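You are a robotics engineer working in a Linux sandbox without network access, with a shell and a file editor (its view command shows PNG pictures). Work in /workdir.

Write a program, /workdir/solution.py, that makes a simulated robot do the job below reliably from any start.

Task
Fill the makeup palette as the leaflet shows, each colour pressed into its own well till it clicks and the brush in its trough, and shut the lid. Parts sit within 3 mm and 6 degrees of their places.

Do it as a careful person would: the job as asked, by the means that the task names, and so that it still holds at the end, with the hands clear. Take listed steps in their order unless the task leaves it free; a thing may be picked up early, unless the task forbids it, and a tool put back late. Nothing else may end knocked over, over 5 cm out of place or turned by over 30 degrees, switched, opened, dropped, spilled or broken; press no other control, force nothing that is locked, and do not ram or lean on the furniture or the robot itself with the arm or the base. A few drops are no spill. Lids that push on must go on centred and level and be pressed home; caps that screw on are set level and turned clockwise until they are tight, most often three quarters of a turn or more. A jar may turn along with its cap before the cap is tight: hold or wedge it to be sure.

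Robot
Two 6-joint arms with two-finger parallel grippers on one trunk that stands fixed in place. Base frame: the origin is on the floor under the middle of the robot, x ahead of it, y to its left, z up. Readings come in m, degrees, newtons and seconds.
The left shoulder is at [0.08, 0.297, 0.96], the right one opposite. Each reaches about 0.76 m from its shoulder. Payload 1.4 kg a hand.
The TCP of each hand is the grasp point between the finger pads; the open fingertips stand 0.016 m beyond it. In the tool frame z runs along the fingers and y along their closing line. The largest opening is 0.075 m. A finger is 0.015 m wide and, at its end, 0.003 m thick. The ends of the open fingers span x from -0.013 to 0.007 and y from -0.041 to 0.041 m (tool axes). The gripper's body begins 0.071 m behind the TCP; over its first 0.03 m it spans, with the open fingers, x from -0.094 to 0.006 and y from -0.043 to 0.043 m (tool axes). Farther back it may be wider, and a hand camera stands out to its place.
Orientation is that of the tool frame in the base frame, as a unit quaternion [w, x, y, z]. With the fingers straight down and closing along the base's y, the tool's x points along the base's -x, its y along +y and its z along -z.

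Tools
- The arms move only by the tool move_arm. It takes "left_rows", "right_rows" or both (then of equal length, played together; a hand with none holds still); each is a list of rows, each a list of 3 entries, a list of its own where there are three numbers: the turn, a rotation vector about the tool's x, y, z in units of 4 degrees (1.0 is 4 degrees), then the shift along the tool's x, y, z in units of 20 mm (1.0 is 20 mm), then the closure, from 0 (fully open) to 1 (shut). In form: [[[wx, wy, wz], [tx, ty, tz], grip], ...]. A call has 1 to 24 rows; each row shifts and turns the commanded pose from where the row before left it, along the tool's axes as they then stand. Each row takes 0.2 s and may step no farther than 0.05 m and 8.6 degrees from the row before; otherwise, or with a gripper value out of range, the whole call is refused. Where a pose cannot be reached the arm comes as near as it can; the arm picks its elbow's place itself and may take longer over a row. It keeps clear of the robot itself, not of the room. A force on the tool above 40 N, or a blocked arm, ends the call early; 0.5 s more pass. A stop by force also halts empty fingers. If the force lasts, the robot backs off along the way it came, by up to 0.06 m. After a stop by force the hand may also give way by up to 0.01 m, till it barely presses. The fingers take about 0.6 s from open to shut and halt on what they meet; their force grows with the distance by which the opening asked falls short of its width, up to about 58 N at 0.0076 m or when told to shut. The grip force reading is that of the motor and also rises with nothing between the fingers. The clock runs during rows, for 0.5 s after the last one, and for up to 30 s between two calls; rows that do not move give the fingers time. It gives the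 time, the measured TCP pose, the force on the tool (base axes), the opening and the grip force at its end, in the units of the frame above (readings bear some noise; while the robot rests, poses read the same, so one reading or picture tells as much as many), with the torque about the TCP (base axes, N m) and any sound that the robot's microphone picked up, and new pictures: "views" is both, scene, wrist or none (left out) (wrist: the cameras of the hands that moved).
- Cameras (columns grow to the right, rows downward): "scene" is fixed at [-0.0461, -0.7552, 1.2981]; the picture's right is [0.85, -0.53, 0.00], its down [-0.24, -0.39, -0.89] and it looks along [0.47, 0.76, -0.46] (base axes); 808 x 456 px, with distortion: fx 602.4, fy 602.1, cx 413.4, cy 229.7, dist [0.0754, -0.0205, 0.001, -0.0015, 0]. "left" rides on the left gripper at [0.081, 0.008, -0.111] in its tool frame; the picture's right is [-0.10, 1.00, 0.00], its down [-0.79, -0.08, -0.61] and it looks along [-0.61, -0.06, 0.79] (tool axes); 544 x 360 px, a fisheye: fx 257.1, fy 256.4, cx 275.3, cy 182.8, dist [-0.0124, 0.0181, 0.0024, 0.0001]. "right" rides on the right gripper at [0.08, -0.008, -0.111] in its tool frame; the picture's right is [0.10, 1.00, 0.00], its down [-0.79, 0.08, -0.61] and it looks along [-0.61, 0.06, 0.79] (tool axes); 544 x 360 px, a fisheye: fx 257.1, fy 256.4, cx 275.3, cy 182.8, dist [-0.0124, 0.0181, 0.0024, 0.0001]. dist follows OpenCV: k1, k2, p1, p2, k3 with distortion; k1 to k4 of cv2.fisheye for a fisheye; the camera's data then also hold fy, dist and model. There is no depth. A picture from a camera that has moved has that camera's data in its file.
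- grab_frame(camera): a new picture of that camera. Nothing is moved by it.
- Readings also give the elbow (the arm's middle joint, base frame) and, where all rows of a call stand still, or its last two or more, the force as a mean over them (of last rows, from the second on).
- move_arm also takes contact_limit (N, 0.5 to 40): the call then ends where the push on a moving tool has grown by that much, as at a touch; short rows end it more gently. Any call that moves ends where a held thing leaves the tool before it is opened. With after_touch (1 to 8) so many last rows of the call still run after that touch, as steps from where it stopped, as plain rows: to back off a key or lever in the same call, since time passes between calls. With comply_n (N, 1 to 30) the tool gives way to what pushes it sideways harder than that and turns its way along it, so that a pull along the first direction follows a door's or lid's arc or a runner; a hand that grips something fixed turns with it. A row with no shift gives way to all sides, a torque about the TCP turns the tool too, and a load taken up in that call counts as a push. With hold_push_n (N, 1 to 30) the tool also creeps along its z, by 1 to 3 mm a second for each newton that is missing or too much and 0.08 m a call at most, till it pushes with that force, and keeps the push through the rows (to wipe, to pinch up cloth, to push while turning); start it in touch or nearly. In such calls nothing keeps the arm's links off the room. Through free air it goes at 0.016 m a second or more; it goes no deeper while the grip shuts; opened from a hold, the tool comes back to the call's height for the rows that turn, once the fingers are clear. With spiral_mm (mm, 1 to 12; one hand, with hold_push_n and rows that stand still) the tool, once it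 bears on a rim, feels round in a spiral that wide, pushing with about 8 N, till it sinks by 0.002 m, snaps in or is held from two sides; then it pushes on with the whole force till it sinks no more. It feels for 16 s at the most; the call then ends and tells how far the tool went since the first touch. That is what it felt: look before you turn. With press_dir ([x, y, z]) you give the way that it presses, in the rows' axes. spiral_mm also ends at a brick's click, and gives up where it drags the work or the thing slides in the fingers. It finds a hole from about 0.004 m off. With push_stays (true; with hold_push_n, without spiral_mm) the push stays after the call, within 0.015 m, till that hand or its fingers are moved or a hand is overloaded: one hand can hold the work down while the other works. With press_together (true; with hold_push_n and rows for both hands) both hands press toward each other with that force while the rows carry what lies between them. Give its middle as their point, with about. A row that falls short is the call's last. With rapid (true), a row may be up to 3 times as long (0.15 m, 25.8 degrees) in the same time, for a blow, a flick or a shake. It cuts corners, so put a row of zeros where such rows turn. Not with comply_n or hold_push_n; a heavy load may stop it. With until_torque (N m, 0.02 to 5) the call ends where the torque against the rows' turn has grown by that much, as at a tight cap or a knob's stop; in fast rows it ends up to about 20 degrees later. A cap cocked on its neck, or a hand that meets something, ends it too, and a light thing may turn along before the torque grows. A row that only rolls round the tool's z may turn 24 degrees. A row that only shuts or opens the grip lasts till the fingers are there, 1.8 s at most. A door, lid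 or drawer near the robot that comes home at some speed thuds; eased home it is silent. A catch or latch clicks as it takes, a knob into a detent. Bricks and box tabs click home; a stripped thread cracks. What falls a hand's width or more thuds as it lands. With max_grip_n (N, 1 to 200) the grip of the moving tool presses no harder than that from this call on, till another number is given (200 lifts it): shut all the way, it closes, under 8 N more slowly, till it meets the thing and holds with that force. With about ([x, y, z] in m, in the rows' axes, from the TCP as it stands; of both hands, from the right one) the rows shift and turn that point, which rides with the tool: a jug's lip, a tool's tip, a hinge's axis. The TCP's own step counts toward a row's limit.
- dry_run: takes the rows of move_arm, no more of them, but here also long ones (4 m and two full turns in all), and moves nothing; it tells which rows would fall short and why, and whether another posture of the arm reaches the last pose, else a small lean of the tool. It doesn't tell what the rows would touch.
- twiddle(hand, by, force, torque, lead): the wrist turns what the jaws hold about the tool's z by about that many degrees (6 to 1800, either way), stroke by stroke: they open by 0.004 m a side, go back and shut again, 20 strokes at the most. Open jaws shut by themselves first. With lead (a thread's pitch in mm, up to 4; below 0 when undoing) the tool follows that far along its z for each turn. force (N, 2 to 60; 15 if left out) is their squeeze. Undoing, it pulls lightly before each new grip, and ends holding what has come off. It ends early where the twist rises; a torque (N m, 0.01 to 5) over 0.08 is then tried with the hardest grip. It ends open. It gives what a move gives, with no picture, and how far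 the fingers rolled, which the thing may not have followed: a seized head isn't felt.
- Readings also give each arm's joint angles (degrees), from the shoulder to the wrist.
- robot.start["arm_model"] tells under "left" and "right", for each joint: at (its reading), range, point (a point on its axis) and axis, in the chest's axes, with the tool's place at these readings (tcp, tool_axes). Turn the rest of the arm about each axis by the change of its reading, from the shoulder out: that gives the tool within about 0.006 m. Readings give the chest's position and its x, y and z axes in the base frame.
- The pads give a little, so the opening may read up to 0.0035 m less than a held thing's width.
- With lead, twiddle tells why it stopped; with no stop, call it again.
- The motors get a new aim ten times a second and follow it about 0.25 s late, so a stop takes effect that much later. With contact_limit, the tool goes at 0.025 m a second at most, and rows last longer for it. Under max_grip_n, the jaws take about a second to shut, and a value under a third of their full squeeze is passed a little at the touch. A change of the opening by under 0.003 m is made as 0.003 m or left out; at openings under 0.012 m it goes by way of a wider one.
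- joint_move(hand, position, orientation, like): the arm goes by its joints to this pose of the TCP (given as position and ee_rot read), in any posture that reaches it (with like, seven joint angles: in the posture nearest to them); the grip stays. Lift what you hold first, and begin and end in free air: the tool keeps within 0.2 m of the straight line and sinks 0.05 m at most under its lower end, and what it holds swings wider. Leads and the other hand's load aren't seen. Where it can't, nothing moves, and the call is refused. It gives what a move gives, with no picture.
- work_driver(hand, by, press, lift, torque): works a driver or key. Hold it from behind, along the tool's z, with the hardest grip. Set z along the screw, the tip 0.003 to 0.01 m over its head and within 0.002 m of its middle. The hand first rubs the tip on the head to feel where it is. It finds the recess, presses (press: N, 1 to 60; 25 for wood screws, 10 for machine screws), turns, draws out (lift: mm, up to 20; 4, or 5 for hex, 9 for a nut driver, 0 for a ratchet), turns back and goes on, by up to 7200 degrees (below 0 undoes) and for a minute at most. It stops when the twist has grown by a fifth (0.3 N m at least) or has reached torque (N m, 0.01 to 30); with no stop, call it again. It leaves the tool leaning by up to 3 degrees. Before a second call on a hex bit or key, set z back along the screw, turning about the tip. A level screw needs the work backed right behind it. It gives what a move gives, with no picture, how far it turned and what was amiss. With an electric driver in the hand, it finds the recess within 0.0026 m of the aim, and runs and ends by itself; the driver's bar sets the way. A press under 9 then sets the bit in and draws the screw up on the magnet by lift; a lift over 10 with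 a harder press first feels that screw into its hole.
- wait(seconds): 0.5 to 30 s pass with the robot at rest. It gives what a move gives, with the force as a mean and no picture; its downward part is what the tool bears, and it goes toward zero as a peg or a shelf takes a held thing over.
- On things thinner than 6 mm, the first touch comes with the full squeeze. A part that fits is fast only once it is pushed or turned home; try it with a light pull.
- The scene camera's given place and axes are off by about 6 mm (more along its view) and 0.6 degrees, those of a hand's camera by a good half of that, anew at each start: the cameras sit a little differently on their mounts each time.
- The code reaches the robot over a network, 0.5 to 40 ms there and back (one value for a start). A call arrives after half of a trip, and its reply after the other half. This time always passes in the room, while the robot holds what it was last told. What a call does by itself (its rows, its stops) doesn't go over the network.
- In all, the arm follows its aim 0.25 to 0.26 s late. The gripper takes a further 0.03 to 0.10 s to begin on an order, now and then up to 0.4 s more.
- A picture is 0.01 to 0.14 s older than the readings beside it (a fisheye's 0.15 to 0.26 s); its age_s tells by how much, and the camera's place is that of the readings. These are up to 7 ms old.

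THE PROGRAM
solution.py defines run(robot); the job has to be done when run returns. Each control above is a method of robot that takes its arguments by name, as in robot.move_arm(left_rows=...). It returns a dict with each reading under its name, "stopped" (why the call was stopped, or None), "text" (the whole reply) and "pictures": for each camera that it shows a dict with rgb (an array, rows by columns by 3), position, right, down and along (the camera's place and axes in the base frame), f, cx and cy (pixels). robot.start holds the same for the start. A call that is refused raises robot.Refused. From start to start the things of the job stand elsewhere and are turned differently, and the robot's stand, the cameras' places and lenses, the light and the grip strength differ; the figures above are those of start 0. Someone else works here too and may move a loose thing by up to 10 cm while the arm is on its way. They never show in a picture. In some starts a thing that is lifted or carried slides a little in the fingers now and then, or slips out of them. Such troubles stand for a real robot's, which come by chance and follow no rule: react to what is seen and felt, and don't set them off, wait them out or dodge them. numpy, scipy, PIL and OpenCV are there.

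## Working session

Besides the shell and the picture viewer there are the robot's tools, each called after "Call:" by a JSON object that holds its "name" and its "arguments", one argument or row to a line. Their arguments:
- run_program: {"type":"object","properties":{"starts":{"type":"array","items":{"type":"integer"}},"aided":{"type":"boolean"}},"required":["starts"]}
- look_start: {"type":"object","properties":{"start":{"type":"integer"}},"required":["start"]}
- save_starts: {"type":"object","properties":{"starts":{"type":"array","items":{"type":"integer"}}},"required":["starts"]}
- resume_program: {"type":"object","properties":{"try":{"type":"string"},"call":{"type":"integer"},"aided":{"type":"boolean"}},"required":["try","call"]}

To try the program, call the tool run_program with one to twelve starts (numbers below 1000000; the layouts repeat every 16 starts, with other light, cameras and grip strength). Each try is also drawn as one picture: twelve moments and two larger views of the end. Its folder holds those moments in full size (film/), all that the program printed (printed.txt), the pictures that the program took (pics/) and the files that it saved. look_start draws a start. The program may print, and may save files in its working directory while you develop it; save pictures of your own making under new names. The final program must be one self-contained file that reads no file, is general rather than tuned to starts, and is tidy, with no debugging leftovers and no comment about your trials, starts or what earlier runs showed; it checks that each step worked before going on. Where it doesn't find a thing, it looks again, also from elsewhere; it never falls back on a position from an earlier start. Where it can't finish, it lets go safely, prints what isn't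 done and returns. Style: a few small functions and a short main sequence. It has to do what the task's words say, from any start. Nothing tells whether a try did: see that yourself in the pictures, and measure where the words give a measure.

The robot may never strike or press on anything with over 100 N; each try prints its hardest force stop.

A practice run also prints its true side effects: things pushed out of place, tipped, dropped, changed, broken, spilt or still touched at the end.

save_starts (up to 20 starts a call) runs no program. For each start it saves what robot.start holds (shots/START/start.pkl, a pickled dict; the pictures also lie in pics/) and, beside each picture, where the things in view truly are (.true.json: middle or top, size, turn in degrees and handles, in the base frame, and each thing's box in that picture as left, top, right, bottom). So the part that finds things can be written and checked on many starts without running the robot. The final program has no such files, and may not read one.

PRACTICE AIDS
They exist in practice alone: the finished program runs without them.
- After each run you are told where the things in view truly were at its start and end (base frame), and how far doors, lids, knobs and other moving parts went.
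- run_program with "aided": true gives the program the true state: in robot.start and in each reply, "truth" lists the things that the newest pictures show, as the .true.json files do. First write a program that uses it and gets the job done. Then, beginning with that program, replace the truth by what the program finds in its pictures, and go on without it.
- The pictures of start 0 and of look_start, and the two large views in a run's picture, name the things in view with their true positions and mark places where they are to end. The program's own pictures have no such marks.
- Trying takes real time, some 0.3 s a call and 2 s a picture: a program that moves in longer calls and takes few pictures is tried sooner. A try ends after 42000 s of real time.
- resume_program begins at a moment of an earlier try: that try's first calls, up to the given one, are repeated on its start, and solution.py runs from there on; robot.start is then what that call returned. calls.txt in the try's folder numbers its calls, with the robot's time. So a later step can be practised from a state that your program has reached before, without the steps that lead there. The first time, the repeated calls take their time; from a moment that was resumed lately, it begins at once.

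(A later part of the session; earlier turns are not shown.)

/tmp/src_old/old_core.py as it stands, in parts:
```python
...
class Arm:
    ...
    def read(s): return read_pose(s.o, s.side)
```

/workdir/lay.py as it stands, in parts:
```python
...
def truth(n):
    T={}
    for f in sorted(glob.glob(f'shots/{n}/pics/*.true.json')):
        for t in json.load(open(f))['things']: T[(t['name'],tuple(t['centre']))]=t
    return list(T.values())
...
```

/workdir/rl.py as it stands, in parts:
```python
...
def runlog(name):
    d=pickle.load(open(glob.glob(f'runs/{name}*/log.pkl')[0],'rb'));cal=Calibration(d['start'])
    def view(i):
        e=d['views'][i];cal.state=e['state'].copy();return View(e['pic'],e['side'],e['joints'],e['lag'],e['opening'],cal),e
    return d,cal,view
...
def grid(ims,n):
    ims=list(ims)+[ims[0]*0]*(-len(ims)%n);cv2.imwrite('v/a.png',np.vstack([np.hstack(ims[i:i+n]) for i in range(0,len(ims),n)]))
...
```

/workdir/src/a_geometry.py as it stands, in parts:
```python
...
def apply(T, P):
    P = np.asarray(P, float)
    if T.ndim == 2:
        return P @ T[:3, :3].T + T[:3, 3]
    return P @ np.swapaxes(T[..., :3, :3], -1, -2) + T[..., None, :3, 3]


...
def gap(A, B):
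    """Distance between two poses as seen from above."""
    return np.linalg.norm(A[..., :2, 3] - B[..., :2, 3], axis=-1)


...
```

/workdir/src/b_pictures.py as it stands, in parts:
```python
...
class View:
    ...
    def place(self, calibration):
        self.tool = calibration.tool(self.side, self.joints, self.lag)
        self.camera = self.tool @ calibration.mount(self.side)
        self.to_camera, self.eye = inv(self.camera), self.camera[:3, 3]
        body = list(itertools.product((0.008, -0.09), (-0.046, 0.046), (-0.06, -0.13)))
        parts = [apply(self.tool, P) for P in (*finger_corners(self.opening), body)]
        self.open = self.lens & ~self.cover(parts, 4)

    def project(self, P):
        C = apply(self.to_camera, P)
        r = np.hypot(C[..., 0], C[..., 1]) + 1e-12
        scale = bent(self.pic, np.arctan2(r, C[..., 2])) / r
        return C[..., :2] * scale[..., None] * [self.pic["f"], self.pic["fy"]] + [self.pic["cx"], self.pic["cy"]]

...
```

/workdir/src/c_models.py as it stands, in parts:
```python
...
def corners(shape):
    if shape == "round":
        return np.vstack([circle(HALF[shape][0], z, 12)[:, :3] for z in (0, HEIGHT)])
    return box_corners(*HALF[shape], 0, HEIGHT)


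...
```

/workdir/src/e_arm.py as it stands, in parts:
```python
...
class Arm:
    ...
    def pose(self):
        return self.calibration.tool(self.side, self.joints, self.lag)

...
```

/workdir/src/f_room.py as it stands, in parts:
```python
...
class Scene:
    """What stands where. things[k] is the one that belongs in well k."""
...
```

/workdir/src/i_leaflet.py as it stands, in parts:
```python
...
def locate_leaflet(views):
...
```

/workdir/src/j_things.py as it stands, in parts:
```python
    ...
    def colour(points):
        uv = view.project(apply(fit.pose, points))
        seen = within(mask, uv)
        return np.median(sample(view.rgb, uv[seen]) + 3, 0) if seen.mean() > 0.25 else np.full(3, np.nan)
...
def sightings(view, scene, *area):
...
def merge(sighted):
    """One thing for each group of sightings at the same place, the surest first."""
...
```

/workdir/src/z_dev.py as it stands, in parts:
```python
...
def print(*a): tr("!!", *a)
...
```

```bash
cd /workdir && cat src/m_handle.py src/z_dev.py; ls runs; ls runs/026_start59 runs/026_start60 | head -40
```

```text
# ---------------------------------------------------------------- taking and leaving things

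HELD_OPENING = {"square": 0.0272, "round": 0.0286, "brush": 0.012}


def squared(shape, pose):
    """A thing's pose in the tool frame once the fingers have drawn it to their middle and square to their pads."""
    up, y = unit(pose[:3, 2] * [1, 0, 1]), np.array([0, -1 if shape == "brush" and pose[1, 1] < 0 else 1, 0])
    return frame(np.c_[np.cross(y, up), y, up], apply(pose, (0, 0, HEIGHT / 2)) * [1, 0, 1]) @ shift(z=-HEIGHT / 2)


def hover(scene, arm, thing, grip):
    """Bring the open hand over a thing and make sure that it is still there."""
    planned = thing.pose @ grip
    travel(scene, arm, backed(planned))
    view = look(scene, arm)
    pose = refit(view, table_mask(view, scene), thing.shape, thing.pose, LEVEL, 0.008)
    seen = notice(view, scene, *around(thing.pose, 0.17))
    thing.lost = pose is None and thing not in seen
    if pose is not None:
        thing.move_to(levelled(pose))
    if thing.lost or np.linalg.norm(between(planned, thing.pose @ grip) * [1, 1, 1, 0.07, 0.07, 0.07]) > 0.025:
        raise Trouble("the thing has moved")


def straddle(scene, arm, thing, grip):
    """Feel for the table on both sides of a thing, look again and rise to the height for gripping."""
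    arm.settle(backed(thing.pose @ grip, 0.02), 0.004, 2)
    arm.touch(shift(z=-GRIP_HEIGHT) @ thing.pose @ grip)
    if apply(arm.pose, arm.fingertips)[:, 2].min() > TABLE + 0.009:
        raise Trouble("a finger has landed on something")
    arm.feel(arm.fingertips, TABLE)
    view, floor = arm.look(), apply(arm.pose, arm.fingertips)[:, 2].min()
    pose = refit(view, table_mask(view, scene), thing.shape, levelled(thing.pose, floor), RESTING, 0.004)
    thing.move_to(levelled(thing.pose if pose is None else pose, floor))
    if abs(arm.settle(thing.pose @ grip, (0.004, 0.004, 0.0017), 8)[2]) > 0.0025:
        raise Trouble("the fingers are at the wrong height")


def take_hold(arm, thing, askew):
    held = inv(arm.pose) @ thing.pose
    arm.grip(0, max_grip_n=30)
    if not -0.003 < arm.opening - HELD_OPENING[thing.shape] < (0.014 if askew else 0.002):
        arm.release()
        raise Trouble("the grip has missed")
    arm.load, arm.held, thing.failed, thing.lost = thing, squared(thing.shape, held), 0 * thing.failed, False
    arm.slide(backed(arm.pose, 0.03), 0.01)


def pick_up(scene, arm, thing, way, tilt):
    grip, askew = GRIPS[thing.shape][way] @ HOLDS[tilt], way >= len(TURNS[thing.shape])
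    thing.failed[SIDES.index(arm.side), way] += 1
    arm.grip(SPAN[thing.shape] + ASKEW_SPAN * askew)
    hover(scene, arm, thing, grip)
    straddle(scene, arm, thing, grip)
    take_hold(arm, thing, askew)


def rescue(scene, thing):
    """Take a thing that has fallen on the palette, and put it on the table."""
    side, goal = plan_rescue(scene, thing)
    arm, before, thing.lost = take_arm(scene, side), thing.pose, True
    arm.grip(SPAN[thing.shape] + ASKEW_SPAN)
    travel(scene, arm, backed(goal))
    view = look(scene, arm)
    check_palette(view, scene, arm)
    if not notice_on_palette(view, scene, thing) or gap(before, thing.pose) > 0.02:
        raise Trouble("the fallen thing lies elsewhere")
    goal, thing.lost = frame(p=(thing.pose - before)[:3, 3]) @ goal, True
    arm.settle(backed(goal, 0.02), 0.003, 2)
    arm.touch(goal, beyond=False)
    take_hold(arm, thing, True)
    put_by(scene, arm)


def let_go(arm):
    arm.slide(arm.pose)
    arm.load.pose, arm.load = arm.pose @ arm.held, None
    arm.release()


def put_down(scene, arm, spot):
    thing = arm.load
    travel(scene, arm, backed(spot @ inv(arm.held), 0.035))
    known = check_load(look(scene, arm), arm)
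    arm.touch(spot @ inv(arm.held))
    if known:
        arm.feel(apply(arm.held, corners(thing.shape)), TABLE)
    let_go(arm)
    thing.pose, thing.fallen = levelled(thing.pose), None


def put_by(scene, arm):
    """Leave the load on the nearest free spot that it can be taken from again."""
    spots = np.array(free_spots(scene, arm.load, [scene.palette]) + [levelled(arm.load.pose)])[:, None] @ TURNS[arm.load.shape]
    G = spots @ inv(arm.held)
    cost = worst(scene, arm.side, [G, backed(G)], SPAN[arm.load.shape], scene.obstacles(arm.side, scene.palette))
    put_down(scene, arm, spots[np.unravel_index((cost.clip(0, HOPELESS) + 3 * gap(G, arm.pose)).argmin(), cost.shape)])


def relay(scene, thing, spot, carry):
    _, side, taking, leaving, tilt = carry
    arm = take_arm(scene, side)
    pick_up(scene, arm, thing, taking, tilt)
    put_down(scene, arm, spot if thing.shape == "brush" else spot @ TURNS[thing.shape][leaving])


# ---------------------------------------------------------------- filling a well

def feel_rim(arm, well):
    """Rest the load on the well's rim; gives the height at which its underside is then thought to be."""
    aside = shift(y=0.007) if arm.load.shape == "brush" else shift(-0.008)
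    arm.touch(well @ aside @ inv(arm.held))
    height = (arm.pose @ arm.held)[2, 3]
    arm.lift(0.012)
    return height


def ease_in(arm, well, way):
    """Dip a corner in, slide it into the well's corner and lay the load level; tells whether it has sunk in."""
    def at(back, lean, depth):
        return shift(z=-depth) @ well @ tipped(arm.load.shape, way, back, lean) @ inv(arm.held)
    push, parts = well[:3, :3] @ unit(np.r_[way, 0.0]), np.linspace(0.2, 1, 5)
    arm.settle(at(1, 1, -0.008), 0.003, 2)
    depth = arm.touch(at(1, 1, 0.0035), beyond=False) + 0.0035
    arm.follow([at(1 - 1.25 * f, 1, depth) for f in parts], np.outer(parts, 2.3 * push))
    arm.follow([at(0, 1 - f, depth) for f in parts] + [at(0, 0, depth)] * 2,
               [2 * push - f * UP for f in parts] + [-2.5 * UP] * 2, rest=1)
    for force in (4, 6):
        if (arm.pose @ arm.held)[2, 3] > well[2, 3] - 0.003 and arm.support < 6:
            arm.follow([at(0, 0, depth)], -force * UP, rest=1)
    return (arm.pose @ arm.held)[2, 3] < well[2, 3] - 0.0025


def set_in(scene, arm, k):
    """Bring the load into well k and leave it there."""
    shape, tried = SHAPES[k], np.zeros(len(WAYS))
    for attempt in range(4):
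        cost = well_costs(scene, arm.side, k, scene.palette, inv(arm.held)[None])[:1 if shape == "brush" else None, 0]
        if not np.isfinite(cost.min()):
            raise Trouble("the well can't be reached with this grip")
        if attempt == 0:
            turned = cost.min(1).argmin()
        way = (cost[turned] + tried).argmin()
        tried[way] += 1
        travel(scene, arm, backed(well_frame(scene.palette, k) @ TURNS[shape][turned] @ inv(arm.held), 0.035))
        view = look(scene, arm)
        check_load(view, arm)
        need_palette(view, scene, arm)
        rim = feel_rim(arm, well_frame(scene.palette, k) @ TURNS[shape][turned])
        sunk = ease_in(arm, levelled(well_frame(scene.palette, k), rim) @ TURNS[shape][turned], WAYS[way])
        scene.calibration.palette_moved(scene.palette, 0.0005)
        if sunk:
            return let_go(arm)
        arm.slide(arm.pose)
        arm.lift(0.025)
    raise Trouble("the thing doesn't go into its well")


def fill(scene, k, carry):
    _, side, taking, _, tilt = carry
    arm, thing = take_arm(scene, side), scene.things[k]
    pick_up(scene, arm, thing, taking, tilt)
    arm.heard = ""
    set_in(scene, arm, k)
    thing.seated, thing.fast = True, "snap" in arm.heard


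def press_on(scene, point, sound, most, above=0.01):
    """Press on a point with shut fingers; tells whether the sound came."""
    _, pose, side = min(((*plan_press(scene, side, point), side) for side in SIDES), key=lambda plan: plan[0])
    arm, aim = take_arm(scene, side), pose
    arm.grip(0)
    travel(scene, arm, backed(pose, above + 0.01))
    arm.heard = ""
    for _ in range(3):
        arm.settle(backed(aim, above), 0.003, 2)
        arm.touch(aim)
        miss = (pose - arm.pose)[:3, 3] * [1, 1, 0]
        if np.linalg.norm(miss) < 0.0055:
            break
        aim = frame(p=0.7 * miss) @ aim
    done = arm.press(sound, most)
    arm.lift(0.03)
    return done


def seen_in_well(scene, k):
    points = apply(scene.palette @ seat(k), corners(SHAPES[k]))
    return any(lies_in_well(look_at(scene, points, nearest=0.2), scene, k) for _ in range(3))


def press_home(scene, k):
    """Press a pan that lies in its well till it snaps in. The brush doesn't snap: it gets a light push and a look."""
    thing, brush = scene.things[k], SHAPES[k] == "brush"
    for _ in range(2):
        snapped = press_on(scene, apply(scene.palette @ seat(k), (0, 0, HEIGHT)), "snap", 7 if brush else 29)
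        there = snapped or seen_in_well(scene, k)
        thing.fast = snapped or brush and there
        if thing.fast:
            return
        if not there:
            break
    thing.fall(scene.palette @ seat(k))
    raise Trouble("a thing doesn't sit right in its well")


# ---------------------------------------------------------------- the palette and its lid

def drag(scene, arm, palettes, rib):
    """Pinch a rib of the palette and draw the palette through the poses."""
    arm.grip(RIB_SPAN)
    travel(scene, arm, backed(scene.palette @ rib))
    need_palette(look(scene, arm), scene, arm)
    arm.settle(backed(scene.palette @ rib, 0.015), 0.003, 2)
    arm.touch(scene.palette @ rib)
    arm.grip(0, max_grip_n=40)
    pinched, hand = 0.013 < arm.opening < 0.022, inv(scene.palette) @ arm.pose
    try:
        if not pinched:
            raise Trouble("the rib is not between the fingers")
        path = [blend(palettes[0], palettes[-1], f) @ hand for f in np.linspace(0, 1, 15)[1:]]
        pull = unit(path[-1][:3, 3] - path[0][:3, 3]) * 5
        arm.follow(path, pull - 3 * UP)
        for _ in range(2):
            miss = (path[-1] - arm.pose)[:3, 3] * [1, 1, 0]
            if np.linalg.norm(miss) > 0.01:
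                pull = unit(miss) * (np.linalg.norm(pull) + 2)
                arm.follow([path[-1]] * 2, pull - 3 * UP)
        arm.slide(arm.pose)
    finally:
        scene.palette_lost = True
        scene.calibration.palette_moved(levelled(arm.pose @ inv(hand)), 0.02)
        arm.grip(0.04)
        arm.lift(0.05)
    need_palette(look(scene, arm), scene, arm)


def draw_lid_down(scene):
    """Hook shut fingers over the lid and follow its arc; tells whether that has already made it click."""
    cost, side, first, spot = plan_closing(scene, scene.palette)
    if not np.isfinite(cost):
        raise Trouble("the lid is out of reach")
    arm = take_arm(scene, side)
    arm.grip(0)
    travel(scene, arm, backed(first, 0.04))
    arm.settle(first, 0.005, 2)
    arm.heard, axes, angles = "", frame(first[:3, :3]), np.arange(LID_OPEN - 0.1, 0.1, -0.08)
    arm.follow([tip_at(apply(lid_frame(scene.palette, angle), spot), axes) for angle in angles])
    arm.lift(0.02)
    return "click" in arm.heard


def shut_lid(scene):
    """Draw the lid down and press it till it clicks. Without the click it is taken to be open still."""
    clicked = draw_lid_down(scene)
    scene.lid = LID_ARC[-1]
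    try:
        for _ in range(2):
            clicked = clicked or press_on(scene, apply(lid_frame(scene.palette, 0), LID_SPOT), "click", 29, 0.035)
    finally:
        scene.lid = 0 if clicked else LID_OPEN
    if not clicked:
        look_at(scene, apply(scene.palette, box_corners(*PALETTE_HALF, 0, PALETTE_TOP)))
        raise Trouble("the lid has not clicked")




# ======== dev harness
import pickle, time, traceback, functools
np.set_printoptions(precision=1, suppress=True, linewidth=200)
LOG, TRACE, DEV = [], [], dict(depth=0, t=0, truth=[])
def tr(*a):
    line = "%6.1f %3d " % (DEV["t"], len(LOG)) + " " * DEV["depth"] + " ".join(("%.2f" % x if isinstance(x, (float, np.floating)) else str(x)) for x in a)
    with open("trace.txt", "a") as f: f.write(line + "\n")
class Spy:
    def __init__(s, r): s.r, s.start, s.Refused = r, r.start, r.Refused
    def __getattr__(s, n):
        def call(**k):
            o = getattr(s.r, n)(**k); DEV["t"] = o.get("t", DEV["t"])
            if o.get("pictures") and "truth" in o: DEV["truth"] = o["truth"]
            LOG.append(dict(name=n, kw=k, o={a: b for a, b in o.items() if a not in ("text", "pictures")}))
            if o.get("stopped") or o.get("heard"): tr("**", o.get("stopped"), o.get("heard"))
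            for key in o:
                if "out of reach" in key: tr("**", key, o[key])
            return o
        return call
def pp(P): return "(%.3f,%.3f,%.0f)" % (P[0, 3], P[1, 3], np.degrees(heading(P)))
def true_near(p, names=("pan", "brush")):
    T = [t for t in DEV["truth"] if any(n in t["name"] for n in names) and "yaw" in t]
    return min(T, key=lambda t: np.linalg.norm(np.array(t["centre"]) - p)) if T else None
def true_palette():
    t = true_near(np.zeros(3), ("makeup",))
    return t and lying(*t["centre"][:2], rad(t["yaw"]))
def spy(owner, name, before=None, after=None):
    f = owner[name] if isinstance(owner, dict) else getattr(owner, name)
    @functools.wraps(f)
    def g(*a, **k):
        if before: tr(name, *before(*a, **k))
        DEV["depth"] += bool(before); t0 = time.process_time()
        try: r = f(*a, **k)
        finally: DEV["depth"] -= bool(before)
        if after: tr(name, "->", *after(r, *a, **k), *(["cpu %.0f" % (time.process_time() - t0)] if time.process_time() - t0 > 3 else []))
        return r
    if isinstance(owner, dict): owner[name] = g
    else: setattr(owner, name, g)
VIEWS = []
def saw(v, arm):
    VIEWS.append(dict(pic=v.pic, side=v.side, joints=v.joints, lag=v.lag, opening=v.opening, state=arm.calibration.state.copy(), call=len(LOG), held=arm.held if arm.load else None, shape=arm.load and arm.load.shape, truth=DEV["truth"], tool=v.tool))
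    return ["#%d" % (len(VIEWS) - 1), arm.side]
def load_err(r, view, arm):
    T = view.tool @ arm.held; c = apply(T, (0, 0, .0065)); t = true_near(c); P = true_palette(); S = DEV["scene"]
    h = between(inv(hold(0)), arm.held)
    out = [r, "x,y,z", apply(inv(arm.held), PAD) * 1000, "tilt", np.degrees(np.arccos(T[2, 2]))]
    if t and P is not None: out += ["err vs palette", (apply(inv(S.palette), c) - apply(inv(P), t["centre"])) * 1000, "true tilt", t["tilt"]]
    return out
def pal_err(r, view, scene, arm):
    P = true_palette(); return [r, "surprise", scene.calibration.surprise] + ([] if P is None else [between(P, scene.palette)[[0, 1, 5]] * [1000, 1000, 57.3]])
def tilt_of(T): return "yaw %.0f tilt %.0f" % (np.degrees(heading(T @ DOWN)), np.degrees(np.arcsin(-T[2, 0])) * -1)
G_ = globals()
spy(Arm, "look", None, saw)
spy(Arm, "settle", None, lambda r, *a, **k: [r * 1000])
spy(Arm, "touch", None, lambda r, arm, goal, *a, **k: [r * 1000, "err", (arm.pose[:3, 3] - goal[:3, 3]) * 1000, "F", arm.support])
spy(Arm, "feel", None, lambda r, arm, *a: [r, arm.calibration.surprise])
spy(Arm, "press", None, lambda r, arm, *a: [r, "max F", max(e["o"][arm.side + "_contact_force"][2] for e in LOG[-4:])])
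spy(G_, "route", None, lambda r, scene, arm, goal: [arm.side, len(r), goal[:3, 3] * 1000, tilt_of(goal)])
spy(G_, "check_load", None, load_err)
spy(G_, "check_palette", None, pal_err)
spy(G_, "notice", None, lambda r, view, scene, *a: [[scene.things.index(t) for t in r]])
spy(G_, "pick_up", lambda scene, arm, thing, way, tilt: [scene.things.index(thing), pp(thing.pose), way], lambda r, scene, arm, thing, *a: [arm.opening * 1000, apply(inv(arm.held), PAD) * 1000])
spy(G_, "put_down", lambda scene, arm, spot: [pp(spot)])
spy(G_, "set_in", lambda scene, arm, k: [k])
spy(G_, "ease_in", lambda arm, well, way: [way], lambda r, arm, well, way: [r, between(well, arm.pose @ arm.held) * [1000, 1000, 1000, 57, 57, 57], "F", arm.support])
spy(G_, "press_home", lambda scene, k: [k])
spy(G_, "lies_in_well", None, lambda r, *a: [r])
spy(G_, "notice_on_palette", None, lambda r, v, s, t: [r, pp(t.pose), true_near(t.pose[:3, 3])])
spy(G_, "rescue", lambda s, t: [s.things.index(t)])
spy(G_, "drag", lambda scene, arm, palettes, rib: [arm.side, pp(palettes[0]), pp(palettes[-1])], lambda r, scene, *a: [pp(scene.palette)])
spy(G_, "shut_lid", lambda scene: [])
spy(G_, "look_at", lambda *a, **k: [])
spy(G_, "tour", lambda *a, **k: [])
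spy(G_, "find_things", lambda *a, **k: [], lambda r, *a: [pp(t.pose) for t in r])
spy(G_, "plan_drag", None, lambda r, *a: [r and (pp(r[0][-1]), r[1], r[3])])
spy(G_, "plan_relay", None, lambda r, *a: [r[0]])
spy(G_, "fill", lambda scene, k, carry: [k, carry[0], carry[1], np.degrees(TILTS[carry[4]])])
spy(G_, "refit", None, lambda r, *a: [r is not None])
_print = print
def print(*a): tr("!!", *a)
spy(G_, "survey", lambda scene: DEV.update(scene=scene) or [])
_run = run
def run(robot):
    try: _run(Spy(robot))
    except Exception: tr(traceback.format_exc()); _print(traceback.format_exc()[-600:])
    finally:
        pickle.dump(dict(start=robot.start, log=LOG, views=VIEWS), open("log.pkl", "wb")); S = DEV["scene"]
        _print("END t", DEV["t"], "calls", len(LOG), "empty", S.empty, "lid", S.lid)
002_start7
003_start0
004_start16
004_start17
004_start18
004_start19
004_start20
004_start21
004_start22
004_start23
005_start16
006_start20
007_start20
008_start16
009_start16
010_start16
011_start16
012_start16
013_start16
014_start16
015_start16
016_start16
017_start16
018_start17
019_start37
019_start39
019_start41
019_start42
019_start44
019_start45
019_start46
019_start47
020_start16
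021_start16
021_start17
021_start18
021_start20
022_start17
022_start19
022_start21
022_start22
022_start23
022_start24
023_start33
023_start35
023_start38
023_start40
023_start53
023_start55
024_start32
024_start34
024_start36
025_start48
025_start50
025_start52
026_start54
026_start57
026_start58
026_start59
026_start60
026_start61
026_start62
026_start63
runs/026_start59:
calls.txt
film
film.png
log.pkl
pics
printed.txt
solution.py
trace.txt

runs/026_start60:
calls.txt
film
film.png
log.pkl
pics
printed.txt
solution.py
trace.txt
```

```bash
cd /workdir && export OMP_NUM_THREADS=1 OPENBLAS_NUM_THREADS=1 && head -30 runs/026_start59/trace.txt | cut -c1-400; head -40 runs/026_start60/trace.txt | cut -c1-400; cat dev.py lay.py | head -60
cat > t8.py <<'E'
# survey sightings of a logged run: prints merged things with truth match
from rl import *
def survey_of(name,n=None):
    d,cal,view=runlog(name);L=open(glob.glob(f'runs/{name}*/trace.txt')[0]).read().split('\n')
    import re
    last=0
    for l in L:
        if m:=re.search(r'look -> #(\d+)',l): last=int(m.group(1))
        if 'find_things ->' in l: break
    V=[view(i)[0] for i in range(last+1)];e=d['views'][last+1];cal.state=e['state'].copy()
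    for v in V: v.place(cal)
    S=Scene(cal,{});S.leaflet=locate_leaflet(V)
    TR={}
    for x in d['views'][:last+1]:
        for t in x['truth']: TR[(t['name'],tuple(t['centre']))]=t
    for t in truth(int(name.split('start')[1])%16): TR[(t['name'],tuple(t['centre']))]=t
    return S,V,[t for t in TR.values() if 'pan' in t['name'] or 'brush' in t['name']]
if __name__=='__main__':
  for name in sys.argv[1:]:
    S,V,T=survey_of(name);allS=[]
    for i,v in enumerate(V):
        for s in sightings(v,S): s.view=i;allS.append(s)
    print(name,len(V))
    for th in merge(allS):
        dist=min(np.linalg.norm(th.pose[:2,3]-t['centre'][:2]) for t in T)
        print(th.shape,th.pose[:2,3].round(3),'w %.2f'%th.weight,th.colour.round(0),'FALSE' if dist>.03 else '',[(s.view,s.shape[0],round(s.weight,2)) for s in allS if gap(s.pose,th.pose)<.028])
E
python t8.py 026_start59 026_start60
```

```text
   0.0   0 survey
   3.1   2  tour
   3.8   3   route -> left 2 [252.7 265.4 980. ] yaw 0 tilt 6
   5.7   5   look -> #0 left
   5.7   5   route -> left 2 [432.3 274.6 980. ] yaw 0 tilt -12
   8.6   7   look -> #1 left
   8.6   7   route -> left 2 [448.5 259.4 980. ] yaw -50 tilt -15
  11.7   9   look -> #2 left
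  11.7   9   route -> left 2 [410.3  87.3 980. ] yaw -25 tilt -12
  14.6  11   look -> #3 left
  14.6  11   route -> left 2 [269.6  69.1 980. ] yaw -20 tilt 3
  17.1  13   look -> #4 left
  17.1  13   route -> left 3 [ 240.  300. 1000.] yaw 0 tilt 0
  20.9  15   route -> right 2 [ 242.3 -268.1  980. ] yaw 0 tilt 6
  22.7  17   look -> #5 right
  22.7  17   route -> right 2 [ 444.3 -278.   980. ] yaw 0 tilt -12
  25.8  19   look -> #6 right
  25.8  19   route -> right 2 [ 436.8 -244.8  980. ] yaw 50 tilt -15
  29.0  21   look -> #7 right
  29.0  21   route -> right 2 [426.4 -81.7 980. ] yaw 25 tilt -12
  31.9  23   look -> #8 right
  31.9  23   route -> right 2 [259.5 -55.1 980. ] yaw 20 tilt 3
  34.6  25   look -> #9 right
  34.6  25  find_things
  34.6  25   look_at
  34.6  25    route -> right 3 [ 240. -300. 1000.] yaw 0 tilt 0
  54.3  27    route -> left 2 [209.8 -37.7 915.8] yaw -57 tilt -17
  58.3  29    look -> #10 left
  58.3  29    check_palette -> True surprise 9.09 [ 1.7 12.7 -0.2]
  58.3  29   look_at
   0.0   0 survey
   3.3   2  tour
   4.0   3   route -> left 2 [252.7 265.4 980. ] yaw 0 tilt 6
   5.9   5   look -> #0 left
   5.9   5   route -> left 2 [432.3 274.6 980. ] yaw 0 tilt -12
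   8.8   7   look -> #1 left
   8.8   7   route -> left 2 [448.5 259.4 980. ] yaw -50 tilt -15
  11.9   9   look -> #2 left
  11.9   9   route -> left 2 [410.3  87.3 980. ] yaw -25 tilt -12
  14.8  11   look -> #3 left
  14.8  11   route -> left 2 [269.6  69.1 980. ] yaw -20 tilt 3
  17.4  13   look -> #4 left
  17.4  13   route -> left 3 [ 240.  300. 1000.] yaw 0 tilt 0
  21.1  15   route -> right 2 [ 242.3 -268.1  980. ] yaw 0 tilt 6
  23.0  17   look -> #5 right
  23.0  17   route -> right 2 [ 444.3 -278.   980. ] yaw 0 tilt -12
  25.9  19   look -> #6 right
  25.9  19   route -> right 2 [ 436.8 -244.8  980. ] yaw 50 tilt -15
  29.0  21   look -> #7 right
  29.0  21   route -> right 2 [426.4 -81.7 980. ] yaw 25 tilt -12
  31.9  23   look -> #8 right
  31.9  23   route -> right 2 [259.5 -55.1 980. ] yaw 20 tilt 3
  34.6  25   look -> #9 right
  34.6  25  find_things
  34.6  25   look_at
  34.6  25    route -> right 3 [ 240. -300. 1000.] yaw 0 tilt 0
  53.6  27    route -> left 2 [437.6 154.5 916.3] yaw -45 tilt -28
  56.9  29    look -> #10 left
  56.9  29    check_palette -> True surprise 5.14 [ 5.9 11.5 -1. ]
  56.9  29   look_at
  56.9  29    route -> left 2 [ 240.  300. 1000.] yaw 0 tilt 0
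  63.4  31    route -> right 2 [228.9 -45.7 901.8] yaw 12 tilt -15
  66.8  33    look -> #11 right
  66.8  33    check_palette -> True surprise 4.18 [ 6.4 10.3 -1.2]
  66.8  33   look_at
  71.1  34    route -> right 2 [225.4 -12.9 871.1] yaw 5 tilt -18
  72.9  36    look -> #12 right
  72.9  36    check_palette -> True surprise 4.94 [ 6.4  9.9 -1.3]
  72.9  36   look_at
  77.4  37    route -> right 2 [ 246.3 -121.3  927.3] yaw 7 tilt -12
import glob,pickle,json,time
exec(''.join(open(f).read() for f in sorted(glob.glob('/workdir/src/[a-y]_*.py'))))
np.set_printoptions(precision=2,suppress=True,linewidth=170)
def draw(view,T,edges,ok=None,img=None,sc=1):
    uv=view.project(apply(T,edges[:,:3]))
    for i,u in enumerate(uv):
        cv2.circle(img,tuple(np.round((u+.5)*sc-.5).astype(int).tolist()),0 if sc<2 else 1,(0,255,0) if ok is None or ok[i] else (0,0,255),-1)
def bgr(view,sc=1,gain=None):
    a=view.pic['rgb'][:,:,::-1].astype(np.float32);a=a*(gain or 170/np.percentile(a,80))
    return cv2.resize(np.clip(a,0,255).astype(np.uint8),None,fx=sc,fy=sc,interpolation=cv2.INTER_CUBIC)
from dev import *
def truth(n):
    T={}
    for f in sorted(glob.glob(f'shots/{n}/pics/*.true.json')):
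        for t in json.load(open(f))['things']: T[(t['name'],tuple(t['centre']))]=t
    return list(T.values())
if __name__=='__main__':
  ims=[]
  for n in range(16):
    im=np.full((270,400,3),255,np.uint8);px=lambda P:np.round(np.c_[200-np.array(P)[...,1].ravel()*340,290-np.array(P)[...,0].ravel()*340]).astype(np.int32)
    for s in (.3,-.3):
        for r in (.49,.6): cv2.circle(im,tuple(px([.06,s])[0].tolist()),int(r*340),(200,200,200))
    cv2.line(im,*map(tuple,px([[.164,.42],[.164,-.42]]).tolist()),(0,0,0))
    c=0
    for t in truth(n):
        if 'yaw' not in t: continue
        T=lying(*t['centre'][:2],rad(t['yaw']));h=np.array(t['size'])/2
        R=lambda x0,x1,y0,y1:px(apply(T,[[x0,y0,0],[x1,y0,0],[x1,y1,0],[x0,y1,0]]))
        cv2.polylines(im,[R(-h[0],h[0],-h[1],h[1])],True,(0,0,255) if 'blush' in t['name'] else (0,0,0))
        c+='pan' in t['name'] or 'brush' in t['name']
        if t['name']=='makeup palette': cv2.polylines(im,[R(-.12,.12,.075,.15)],True,(255,0,0))
    cv2.putText(im,f'{n} ({c})',(3,262),0,.5,(0,0,0));ims.append(im)
  cv2.imwrite('v/a.png',np.vstack([np.hstack(ims[i:i+4]) for i in range(0,16,4)]))Traceback (most recent call last):
  File "/workdir/t8.py", line 20, in <module>
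    S,V,T=survey_of(name);allS=[]
          ~~~~~~~~~^^^^^^
  File "/workdir/t8.py", line 16, in survey_of
    for t in truth(int(name.split('start')[1])%16): TR[(t['name'],tuple(t['centre']))]=t
             ^^^^^
NameError: name 'truth' is not defined
```

```bash
cd /workdir && export OMP_NUM_THREADS=1 OPENBLAS_NUM_THREADS=1 && sed -i 's/^from rl import \*/from rl import *\nfrom lay import truth/' t8.py && python t8.py 026_start59 026_start60
```

```text
026_start59 14
square [0.34 0.  ] w 8.29 [30. 31. 35.]  [(0, 's', np.float64(0.45)), (2, 's', np.float64(0.51)), (3, 's', np.float64(0.74)), (4, 's', np.float64(0.73)), (5, 's', np.float64(0.48)), (7, 's', np.float64(0.42)), (8, 's', np.float64(0.48)), (9, 's', np.float64(0.23)), (10, 's', np.float64(1.09)), (10, 's', np.float64(0.33)), (11, 's', np.float64(0.61)), (12, 's', np.float64(1.2)), (13, 's', np.float64(1.04))]
square [0.46 0.03] w 7.77 [104.  85.  45.]  [(1, 's', np.float64(0.63)), (2, 's', np.float64(0.55)), (3, 's', np.float64(0.59)), (4, 's', np.float64(0.54)), (5, 's', np.float64(0.36)), (6, 's', np.float64(0.51)), (7, 's', np.float64(0.41)), (8, 's', np.float64(0.74)), (9, 's', np.float64(0.53)), (10, 's', np.float64(0.56)), (12, 's', np.float64(1.09)), (13, 's', np.float64(1.25))]
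square [ 0.28 -0.04] w 6.97 [70. 48. 97.]  [(0, 's', np.float64(0.47)), (2, 's', np.float64(0.42)), (3, 'r', np.float64(0.14)), (4, 's', np.float64(0.74)), (5, 's', np.float64(0.36)), (7, 's', np.float64(0.52)), (9, 's', np.float64(0.33)), (10, 's', np.float64(0.96)), (11, 's', np.float64(0.82)), (12, 's', np.float64(1.2)), (13, 's', np.float64(1.14))]
square [0.38 0.1 ] w 6.30 [44. 69. 48.]  [(0, 's', np.float64(0.4)), (1, 's', np.float64(0.41)), (2, 's', np.float64(0.68)), (4, 's', np.float64(0.75)), (5, 's', np.float64(0.29)), (7, 's', np.float64(0.32)), (8, 's', np.float64(0.59)), (9, 's', np.float64(0.29)), (10, 's', np.float64(0.92)), (11, 's', np.float64(0.62)), (12, 's', np.float64(1.04))]
square [0.44 0.16] w 5.08 [53. 39. 31.]  [(0, 's', np.float64(0.23)), (1, 's', np.float64(0.8)), (2, 's', np.float64(0.81)), (3, 's', np.float64(0.5)), (4, 's', np.float64(0.63)), (5, 's', np.float64(0.22)), (6, 's', np.float64(0.14)), (7, 'r', np.float64(0.23)), (8, 's', np.float64(0.47)), (11, 's', np.float64(0.4)), (12, 's', np.float64(0.89))]
square [0.32 0.14] w 4.28 [31. 48. 88.]  [(0, 's', np.float64(0.73)), (2, 's', np.float64(0.74)), (4, 's', np.float64(0.48)), (5, 's', np.float64(0.36)), (7, 's', np.float64(0.25)), (8, 's', np.float64(0.59)), (9, 's', np.float64(0.59)), (11, 's', np.float64(0.56))]
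round [ 0.27 -0.24] w 3.92 [100.  86.  74.]  [(0, 'r', np.float64(0.28)), (3, 'r', np.float64(0.44)), (4, 'r', np.float64(0.46)), (5, 'r', np.float64(0.75)), (9, 'r', np.float64(0.12)), (10, 'r', np.float64(0.58)), (11, 'r', np.float64(0.63)), (13, 'r', np.float64(0.67))]
square [0.26 0.12] w 3.21 [69. 72. 82.]  [(0, 's', np.float64(0.5)), (2, 's', np.float64(0.55)), (4, 's', np.float64(0.25)), (5, 's', np.float64(0.37)), (7, 's', np.float64(0.31)), (8, 's', np.float64(0.28)), (9, 's', np.float64(0.32)), (11, 's', np.float64(0.63))]
round [ 0.29 -0.3 ] w 3.15 [110.  71.  89.]  [(0, 'r', np.float64(0.24)), (3, 'r', np.float64(0.38)), (4, 'r', np.float64(0.38)), (5, 'r', np.float64(0.57)), (9, 'r', np.float64(0.45)), (10, 'r', np.float64(0.47)), (11, 'r', np.float64(0.66))]
square [0.36 0.23] w 2.44 [118. 118. 123.]  [(0, 's', np.float64(0.7)), (2, 's', np.float64(0.41)), (4, 's', np.float64(0.25)), (7, 'r', np.float64(0.23)), (8, 's', np.float64(0.41)), (9, 's', np.float64(0.35)), (11, 's', np.float64(0.32))]
square [ 0.2  -0.26] w 1.57 [83. 88. 93.] FALSE [(12, 's', np.float64(0.29)), (12, 's', np.float64(0.17)), (13, 's', np.float64(0.57)), (13, 's', np.float64(0.23)), (13, 's', np.float64(0.31))]
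brush [ 0.38 -0.39] w 1.28 [107. 105. 108.]  [(3, 'b', np.float64(0.14)), (4, 'b', np.float64(0.2)), (9, 'b', np.float64(0.12)), (10, 'b', np.float64(0.1)), (10, 'b', np.float64(0.26)), (11, 'b', np.float64(0.25)), (12, 'b', np.float64(0.15)), (12, 'b', np.float64(0.22))]
square [ 0.48 -0.38] w 1.19 [103.  67.  45.]  [(3, 's', np.float64(0.29)), (6, 'r', np.float64(0.75)), (9, 'r', np.float64(0.35)), (10, 's', np.float64(0.3)), (12, 's', np.float64(0.27)), (13, 's', np.float64(0.33))]
round [ 0.64 -0.18] w 0.95 [92. 60. 65.]  [(6, 'r', np.float64(0.44)), (7, 'r', np.float64(0.51)), (11, 's', np.float64(0.28))]
square [ 0.19 -0.04] w 0.51 [92. 94. 98.] FALSE [(5, 's', np.float64(0.11)), (9, 's', np.float64(0.39))]
square [0.2 0. ] w 0.43 [102. 103. 104.] FALSE [(12, 's', np.float64(0.24)), (13, 's', np.float64(0.2))]
square [ 0.19 -0.21] w 0.30 [66. 68. 75.] FALSE [(5, 's', np.float64(0.3)), (13, 's', np.float64(0.31))]
square [ 0.18 -0.37] w 0.23 [76. 76. 78.] FALSE [(4, 's', np.float64(0.23))]
square [0.19 0.21] w 0.22 [53. 55. 57.] FALSE [(0, 's', np.float64(0.22))]
square [0.2  0.05] w 0.15 [108. 108. 107.] FALSE [(12, 's', np.float64(0.15))]
brush [ 0.39 -0.37] w 0.15 [107. 105. 107.]  [(3, 'b', np.float64(0.14)), (4, 'b', np.float64(0.2)), (9, 'b', np.float64(0.12)), (10, 'b', np.float64(0.1)), (11, 'b', np.float64(0.25)), (12, 'b', np.float64(0.15)), (12, 'b', np.float64(0.22))]
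square [ 0.2  -0.12] w 0.13 [27. 28. 32.] FALSE [(7, 's', np.float64(0.13))]
square [ 0.2 -0.3] w 0.10 [82. 87. 90.] FALSE [(12, 's', np.float64(0.29)), (12, 's', np.float64(0.1)), (13, 's', np.float64(0.23))]
026_start60 16
square [0.36 0.06] w 7.35 [30. 31. 35.]  [(0, 's', np.float64(0.58)), (1, 's', np.float64(0.37)), (2, 's', np.float64(0.37)), (4, 's', np.float64(0.58)), (5, 's', np.float64(0.41)), (7, 's', np.float64(0.35)), (8, 's', np.float64(0.43)), (9, 's', np.float64(0.55)), (10, 's', np.float64(0.88)), (11, 's', np.float64(0.43)), (12, 's', np.float64(0.77)), (13, 's', np.float64(0.7)), (14, 's', np.float64(0.22)), (15, 's', np.float64(0.71))]
round [ 0.37 -0.24] w 5.57 [99. 86. 76.]  [(2, 'r', np.float64(0.23)), (3, 'r', np.float64(0.42)), (5, 'r', np.float64(0.53)), (9, 'r', np.float64(0.46)), (10, 'r', np.float64(0.34)), (11, 'r', np.float64(0.7)), (12, 'r', np.float64(0.7)), (13, 'r', np.float64(0.78)), (14, 'r', np.float64(0.98)), (15, 'r', np.float64(0.43))]
square [0.49 0.2 ] w 4.84 [34. 52. 94.]  [(0, 's', np.float64(0.52)), (1, 's', np.float64(0.58)), (2, 's', np.float64(0.55)), (3, 's', np.float64(0.68)), (4, 's', np.float64(0.4)), (5, 's', np.float64(0.24)), (6, 's', np.float64(0.24)), (8, 's', np.float64(0.32)), (10, 's', np.float64(1.04)), (13, 's', np.float64(0.27))]
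round [ 0.49 -0.23] w 4.74 [109.  65.  37.]  [(1, 'r', np.float64(0.26)), (3, 'r', np.float64(0.35)), (5, 'r', np.float64(0.43)), (6, 'r', np.float64(0.7)), (7, 'r', np.float64(0.8)), (8, 'r', np.float64(0.74)), (9, 'r', np.float64(0.42)), (11, 'r', np.float64(0.45)), (12, 's', np.float64(0.48)), (14, 'r', np.float64(0.6))]
square [0.39 0.17] w 3.61 [43. 68. 48.]  [(0, 's', np.float64(0.36)), (1, 's', np.float64(0.28)), (2, 's', np.float64(0.58)), (4, 's', np.float64(0.71)), (5, 's', np.float64(0.29)), (5, 'r', np.float64(0.08)), (7, 's', np.float64(0.26)), (8, 's', np.float64(0.53)), (13, 's', np.float64(0.4)), (14, 's', np.float64(0.19))]
square [0.57 0.18] w 3.61 [102.  84.  45.]  [(0, 's', np.float64(0.41)), (1, 's', np.float64(0.55)), (2, 's', np.float64(0.69)), (3, 's', np.float64(0.59)), (6, 's', np.float64(0.3)), (10, 's', np.float64(1.07))]
square [0.43 0.22] w 3.36 [60. 43. 36.]  [(0, 's', np.float64(0.62)), (1, 's', np.float64(0.68)), (2, 's', np.float64(0.3)), (4, 's', np.float64(0.53)), (5, 's', np.float64(0.26)), (7, 'r', np.float64(0.23)), (8, 's', np.float64(0.46)), (12, 's', np.float64(0.24)), (13, 's', np.float64(0.29)), (14, 'b', np.float64(0.13))]
square [0.6  0.27] w 3.31 [58. 40. 81.]  [(0, 's', np.float64(0.18)), (1, 's', np.float64(0.53)), (2, 's', np.float64(0.7)), (3, 's', np.float64(0.51)), (4, 's', np.float64(0.35)), (6, 's', np.float64(0.23)), (10, 's', np.float64(0.8))]
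square [0.46 0.34] w 2.60 [69. 71. 79.]  [(1, 's', np.float64(0.44)), (4, 's', np.float64(0.31)), (8, 's', np.float64(0.32)), (11, 'r', np.float64(0.3)), (11, 's', np.float64(0.32)), (12, 's', np.float64(0.22)), (12, 's', np.float64(0.37)), (13, 's', np.float64(0.24)), (15, 's', np.float64(0.39))]
round [ 0.6  -0.35] w 2.44 [86. 32. 36.]  [(6, 'r', np.float64(0.59)), (7, 'r', np.float64(0.66)), (8, 'r', np.float64(0.47)), (9, 'r', np.float64(0.27)), (11, 's', np.float64(0.32)), (12, 's', np.float64(0.28)), (13, 's', np.float64(0.23)), (14, 'r', np.float64(0.46))]
brush [ 0.62 -0.22] w 1.41 [103.  99. 102.]  [(6, 'b', np.float64(0.49)), (7, 'b', np.float64(0.52)), (8, 'b', np.float64(0.4))]
square [ 0.26 -0.23] w 0.59 [57. 58. 58.] FALSE [(10, 's', np.float64(0.15)), (14, 's', np.float64(0.45))]
round [ 0.67 -0.09] w 0.51 [111.  81.  96.]  [(1, 'r', np.float64(0.29)), (6, 'r', np.float64(0.22))]
square [0.29 0.14] w 0.45 [59. 59. 57.] FALSE [(9, 's', np.float64(0.22)), (13, 's', np.float64(0.23))]
square [ 0.3  -0.22] w 0.42 [40. 41. 42.] FALSE [(7, 's', np.float64(0.13)), (10, 's', np.float64(0.2)), (10, 's', np.float64(0.09))]
brush [0.26 0.25] w 0.40 [68. 70. 77.] FALSE [(11, 'b', np.float64(0.4))]
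round [ 0.18 -0.21] w 0.36 [54. 54. 58.] FALSE [(5, 'r', np.float64(0.36))]
square [0.2  0.24] w 0.34 [118. 113. 102.] FALSE [(15, 's', np.float64(0.34))]
square [ 0.26 -0.15] w 0.30 [234. 232. 227.] FALSE [(2, 'r', np.float64(0.18)), (7, 's', np.float64(0.3))]
square [0.18 0.22] w 0.28 [50. 50. 52.] FALSE [(0, 's', np.float64(0.28))]
square [ 0.18 -0.03] w 0.24 [56. 56. 55.] FALSE [(9, 's', np.float64(0.24))]
square [ 0.23 -0.2 ] w 0.23 [75. 75. 75.] FALSE [(10, 's', np.float64(0.12)), (10, 's', np.float64(0.11))]
round [0.6  0.08] w 0.22 [ 97.  98. 104.]  [(1, 'r', np.float64(0.22))]
brush [0.28 0.31] w 0.20 [64. 67. 73.] FALSE [(11, 'b', np.float64(0.2))]
square [ 0.24 -0.06] w 0.19 [91. 92. 89.] FALSE [(15, 's', np.float64(0.19))]
square [ 0.2  -0.13] w 0.17 [32. 32. 33.] FALSE [(7, 's', np.float64(0.17))]
square [ 0.28 -0.06] w 0.17 [44. 46. 46.] FALSE [(0, 's', np.float64(0.17))]
square [ 0.27 -0.19] w 0.16 [69. 71. 71.] FALSE [(10, 's', np.float64(0.15)), (10, 's', np.float64(0.16))]
square [ 0.28 -0.41] w 0.15 [81. 82. 82.] FALSE [(3, 's', np.float64(0.15))]
square [ 0.3  -0.19] w 0.13 [77. 76. 81.] FALSE [(7, 's', np.float64(0.13)), (10, 's', np.float64(0.13))]
square [ 0.22 -0.41] w 0.12 [82. 83. 84.] FALSE [(3, 's', np.float64(0.12))]
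square [0.2  0.08] w 0.12 [131. 132. 134.] FALSE [(2, 's', np.float64(0.12))]
square [ 0.29 -0.44] w 0.11 [46. 49. 49.] FALSE [(3, 's', np.float64(0.11))]
square [0.28 0.02] w 0.11 [122. 126. 135.] FALSE [(0, 's', np.float64(0.11))]
square [ 0.19 -0.42] w 0.10 [95. 94. 93.] FALSE [(4, 's', np.float64(0.1))]
square [ 0.22 -0.44] w 0.08 [59. 60. 61.] FALSE [(3, 's', np.float64(0.08))]
```

```bash
cd /workdir && export OMP_NUM_THREADS=1 OPENBLAS_NUM_THREADS=1 && cat > t2.py <<'E'
from t8 import *
ims=[]
for name,idx in (('026_start59',(12,13,6)),('026_start60',(10,14,1))):
    S,V,T=survey_of(name)
    for i in idx:
        v=V[i];im=bgr(v,1)
        for s in sightings(v,S):
            dist=min(np.linalg.norm(s.pose[:2,3]-t['centre'][:2]) for t in T)
            cv2.polylines(im,[cv2.convexHull(v.project(apply(s.pose,corners(s.shape))).round().astype(np.int32))],True,(0,0,255) if dist>.03 else (0,255,0))
        ims.append(up(im))
grid(ims,3)
E
python t2.py; grep 'find_things ->' runs/026_start59/trace.txt runs/026_start60/trace.txt
```

```text
runs/026_start59/trace.txt:  86.9  40  find_things -> (0.381,0.097,77) (0.460,0.032,17) (0.203,-0.256,-0) (0.261,0.124,50) (0.346,0.004,78) (0.318,0.138,57) (0.284,-0.043,74) (0.359,0.228,78) (0.442,0.163,16) (0.644,-0.181,2) (0.266,-0.238,4) (0.295,-0.298,-4) (0.383,-0.388,-107) cpu 24
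runs/026_start60/trace.txt:  98.9  46  find_things -> (0.267,-0.192,-0) (0.572,0.175,37) (0.431,0.223,67) (0.357,0.061,47) (0.392,0.165,31) (0.492,0.197,-1) (0.604,0.268,70) (0.455,0.344,46) (0.674,-0.087,-0) (0.600,-0.348,-0) (0.492,-0.235,-1) (0.371,-0.244,0) (0.622,-0.221,-162) cpu 32
```

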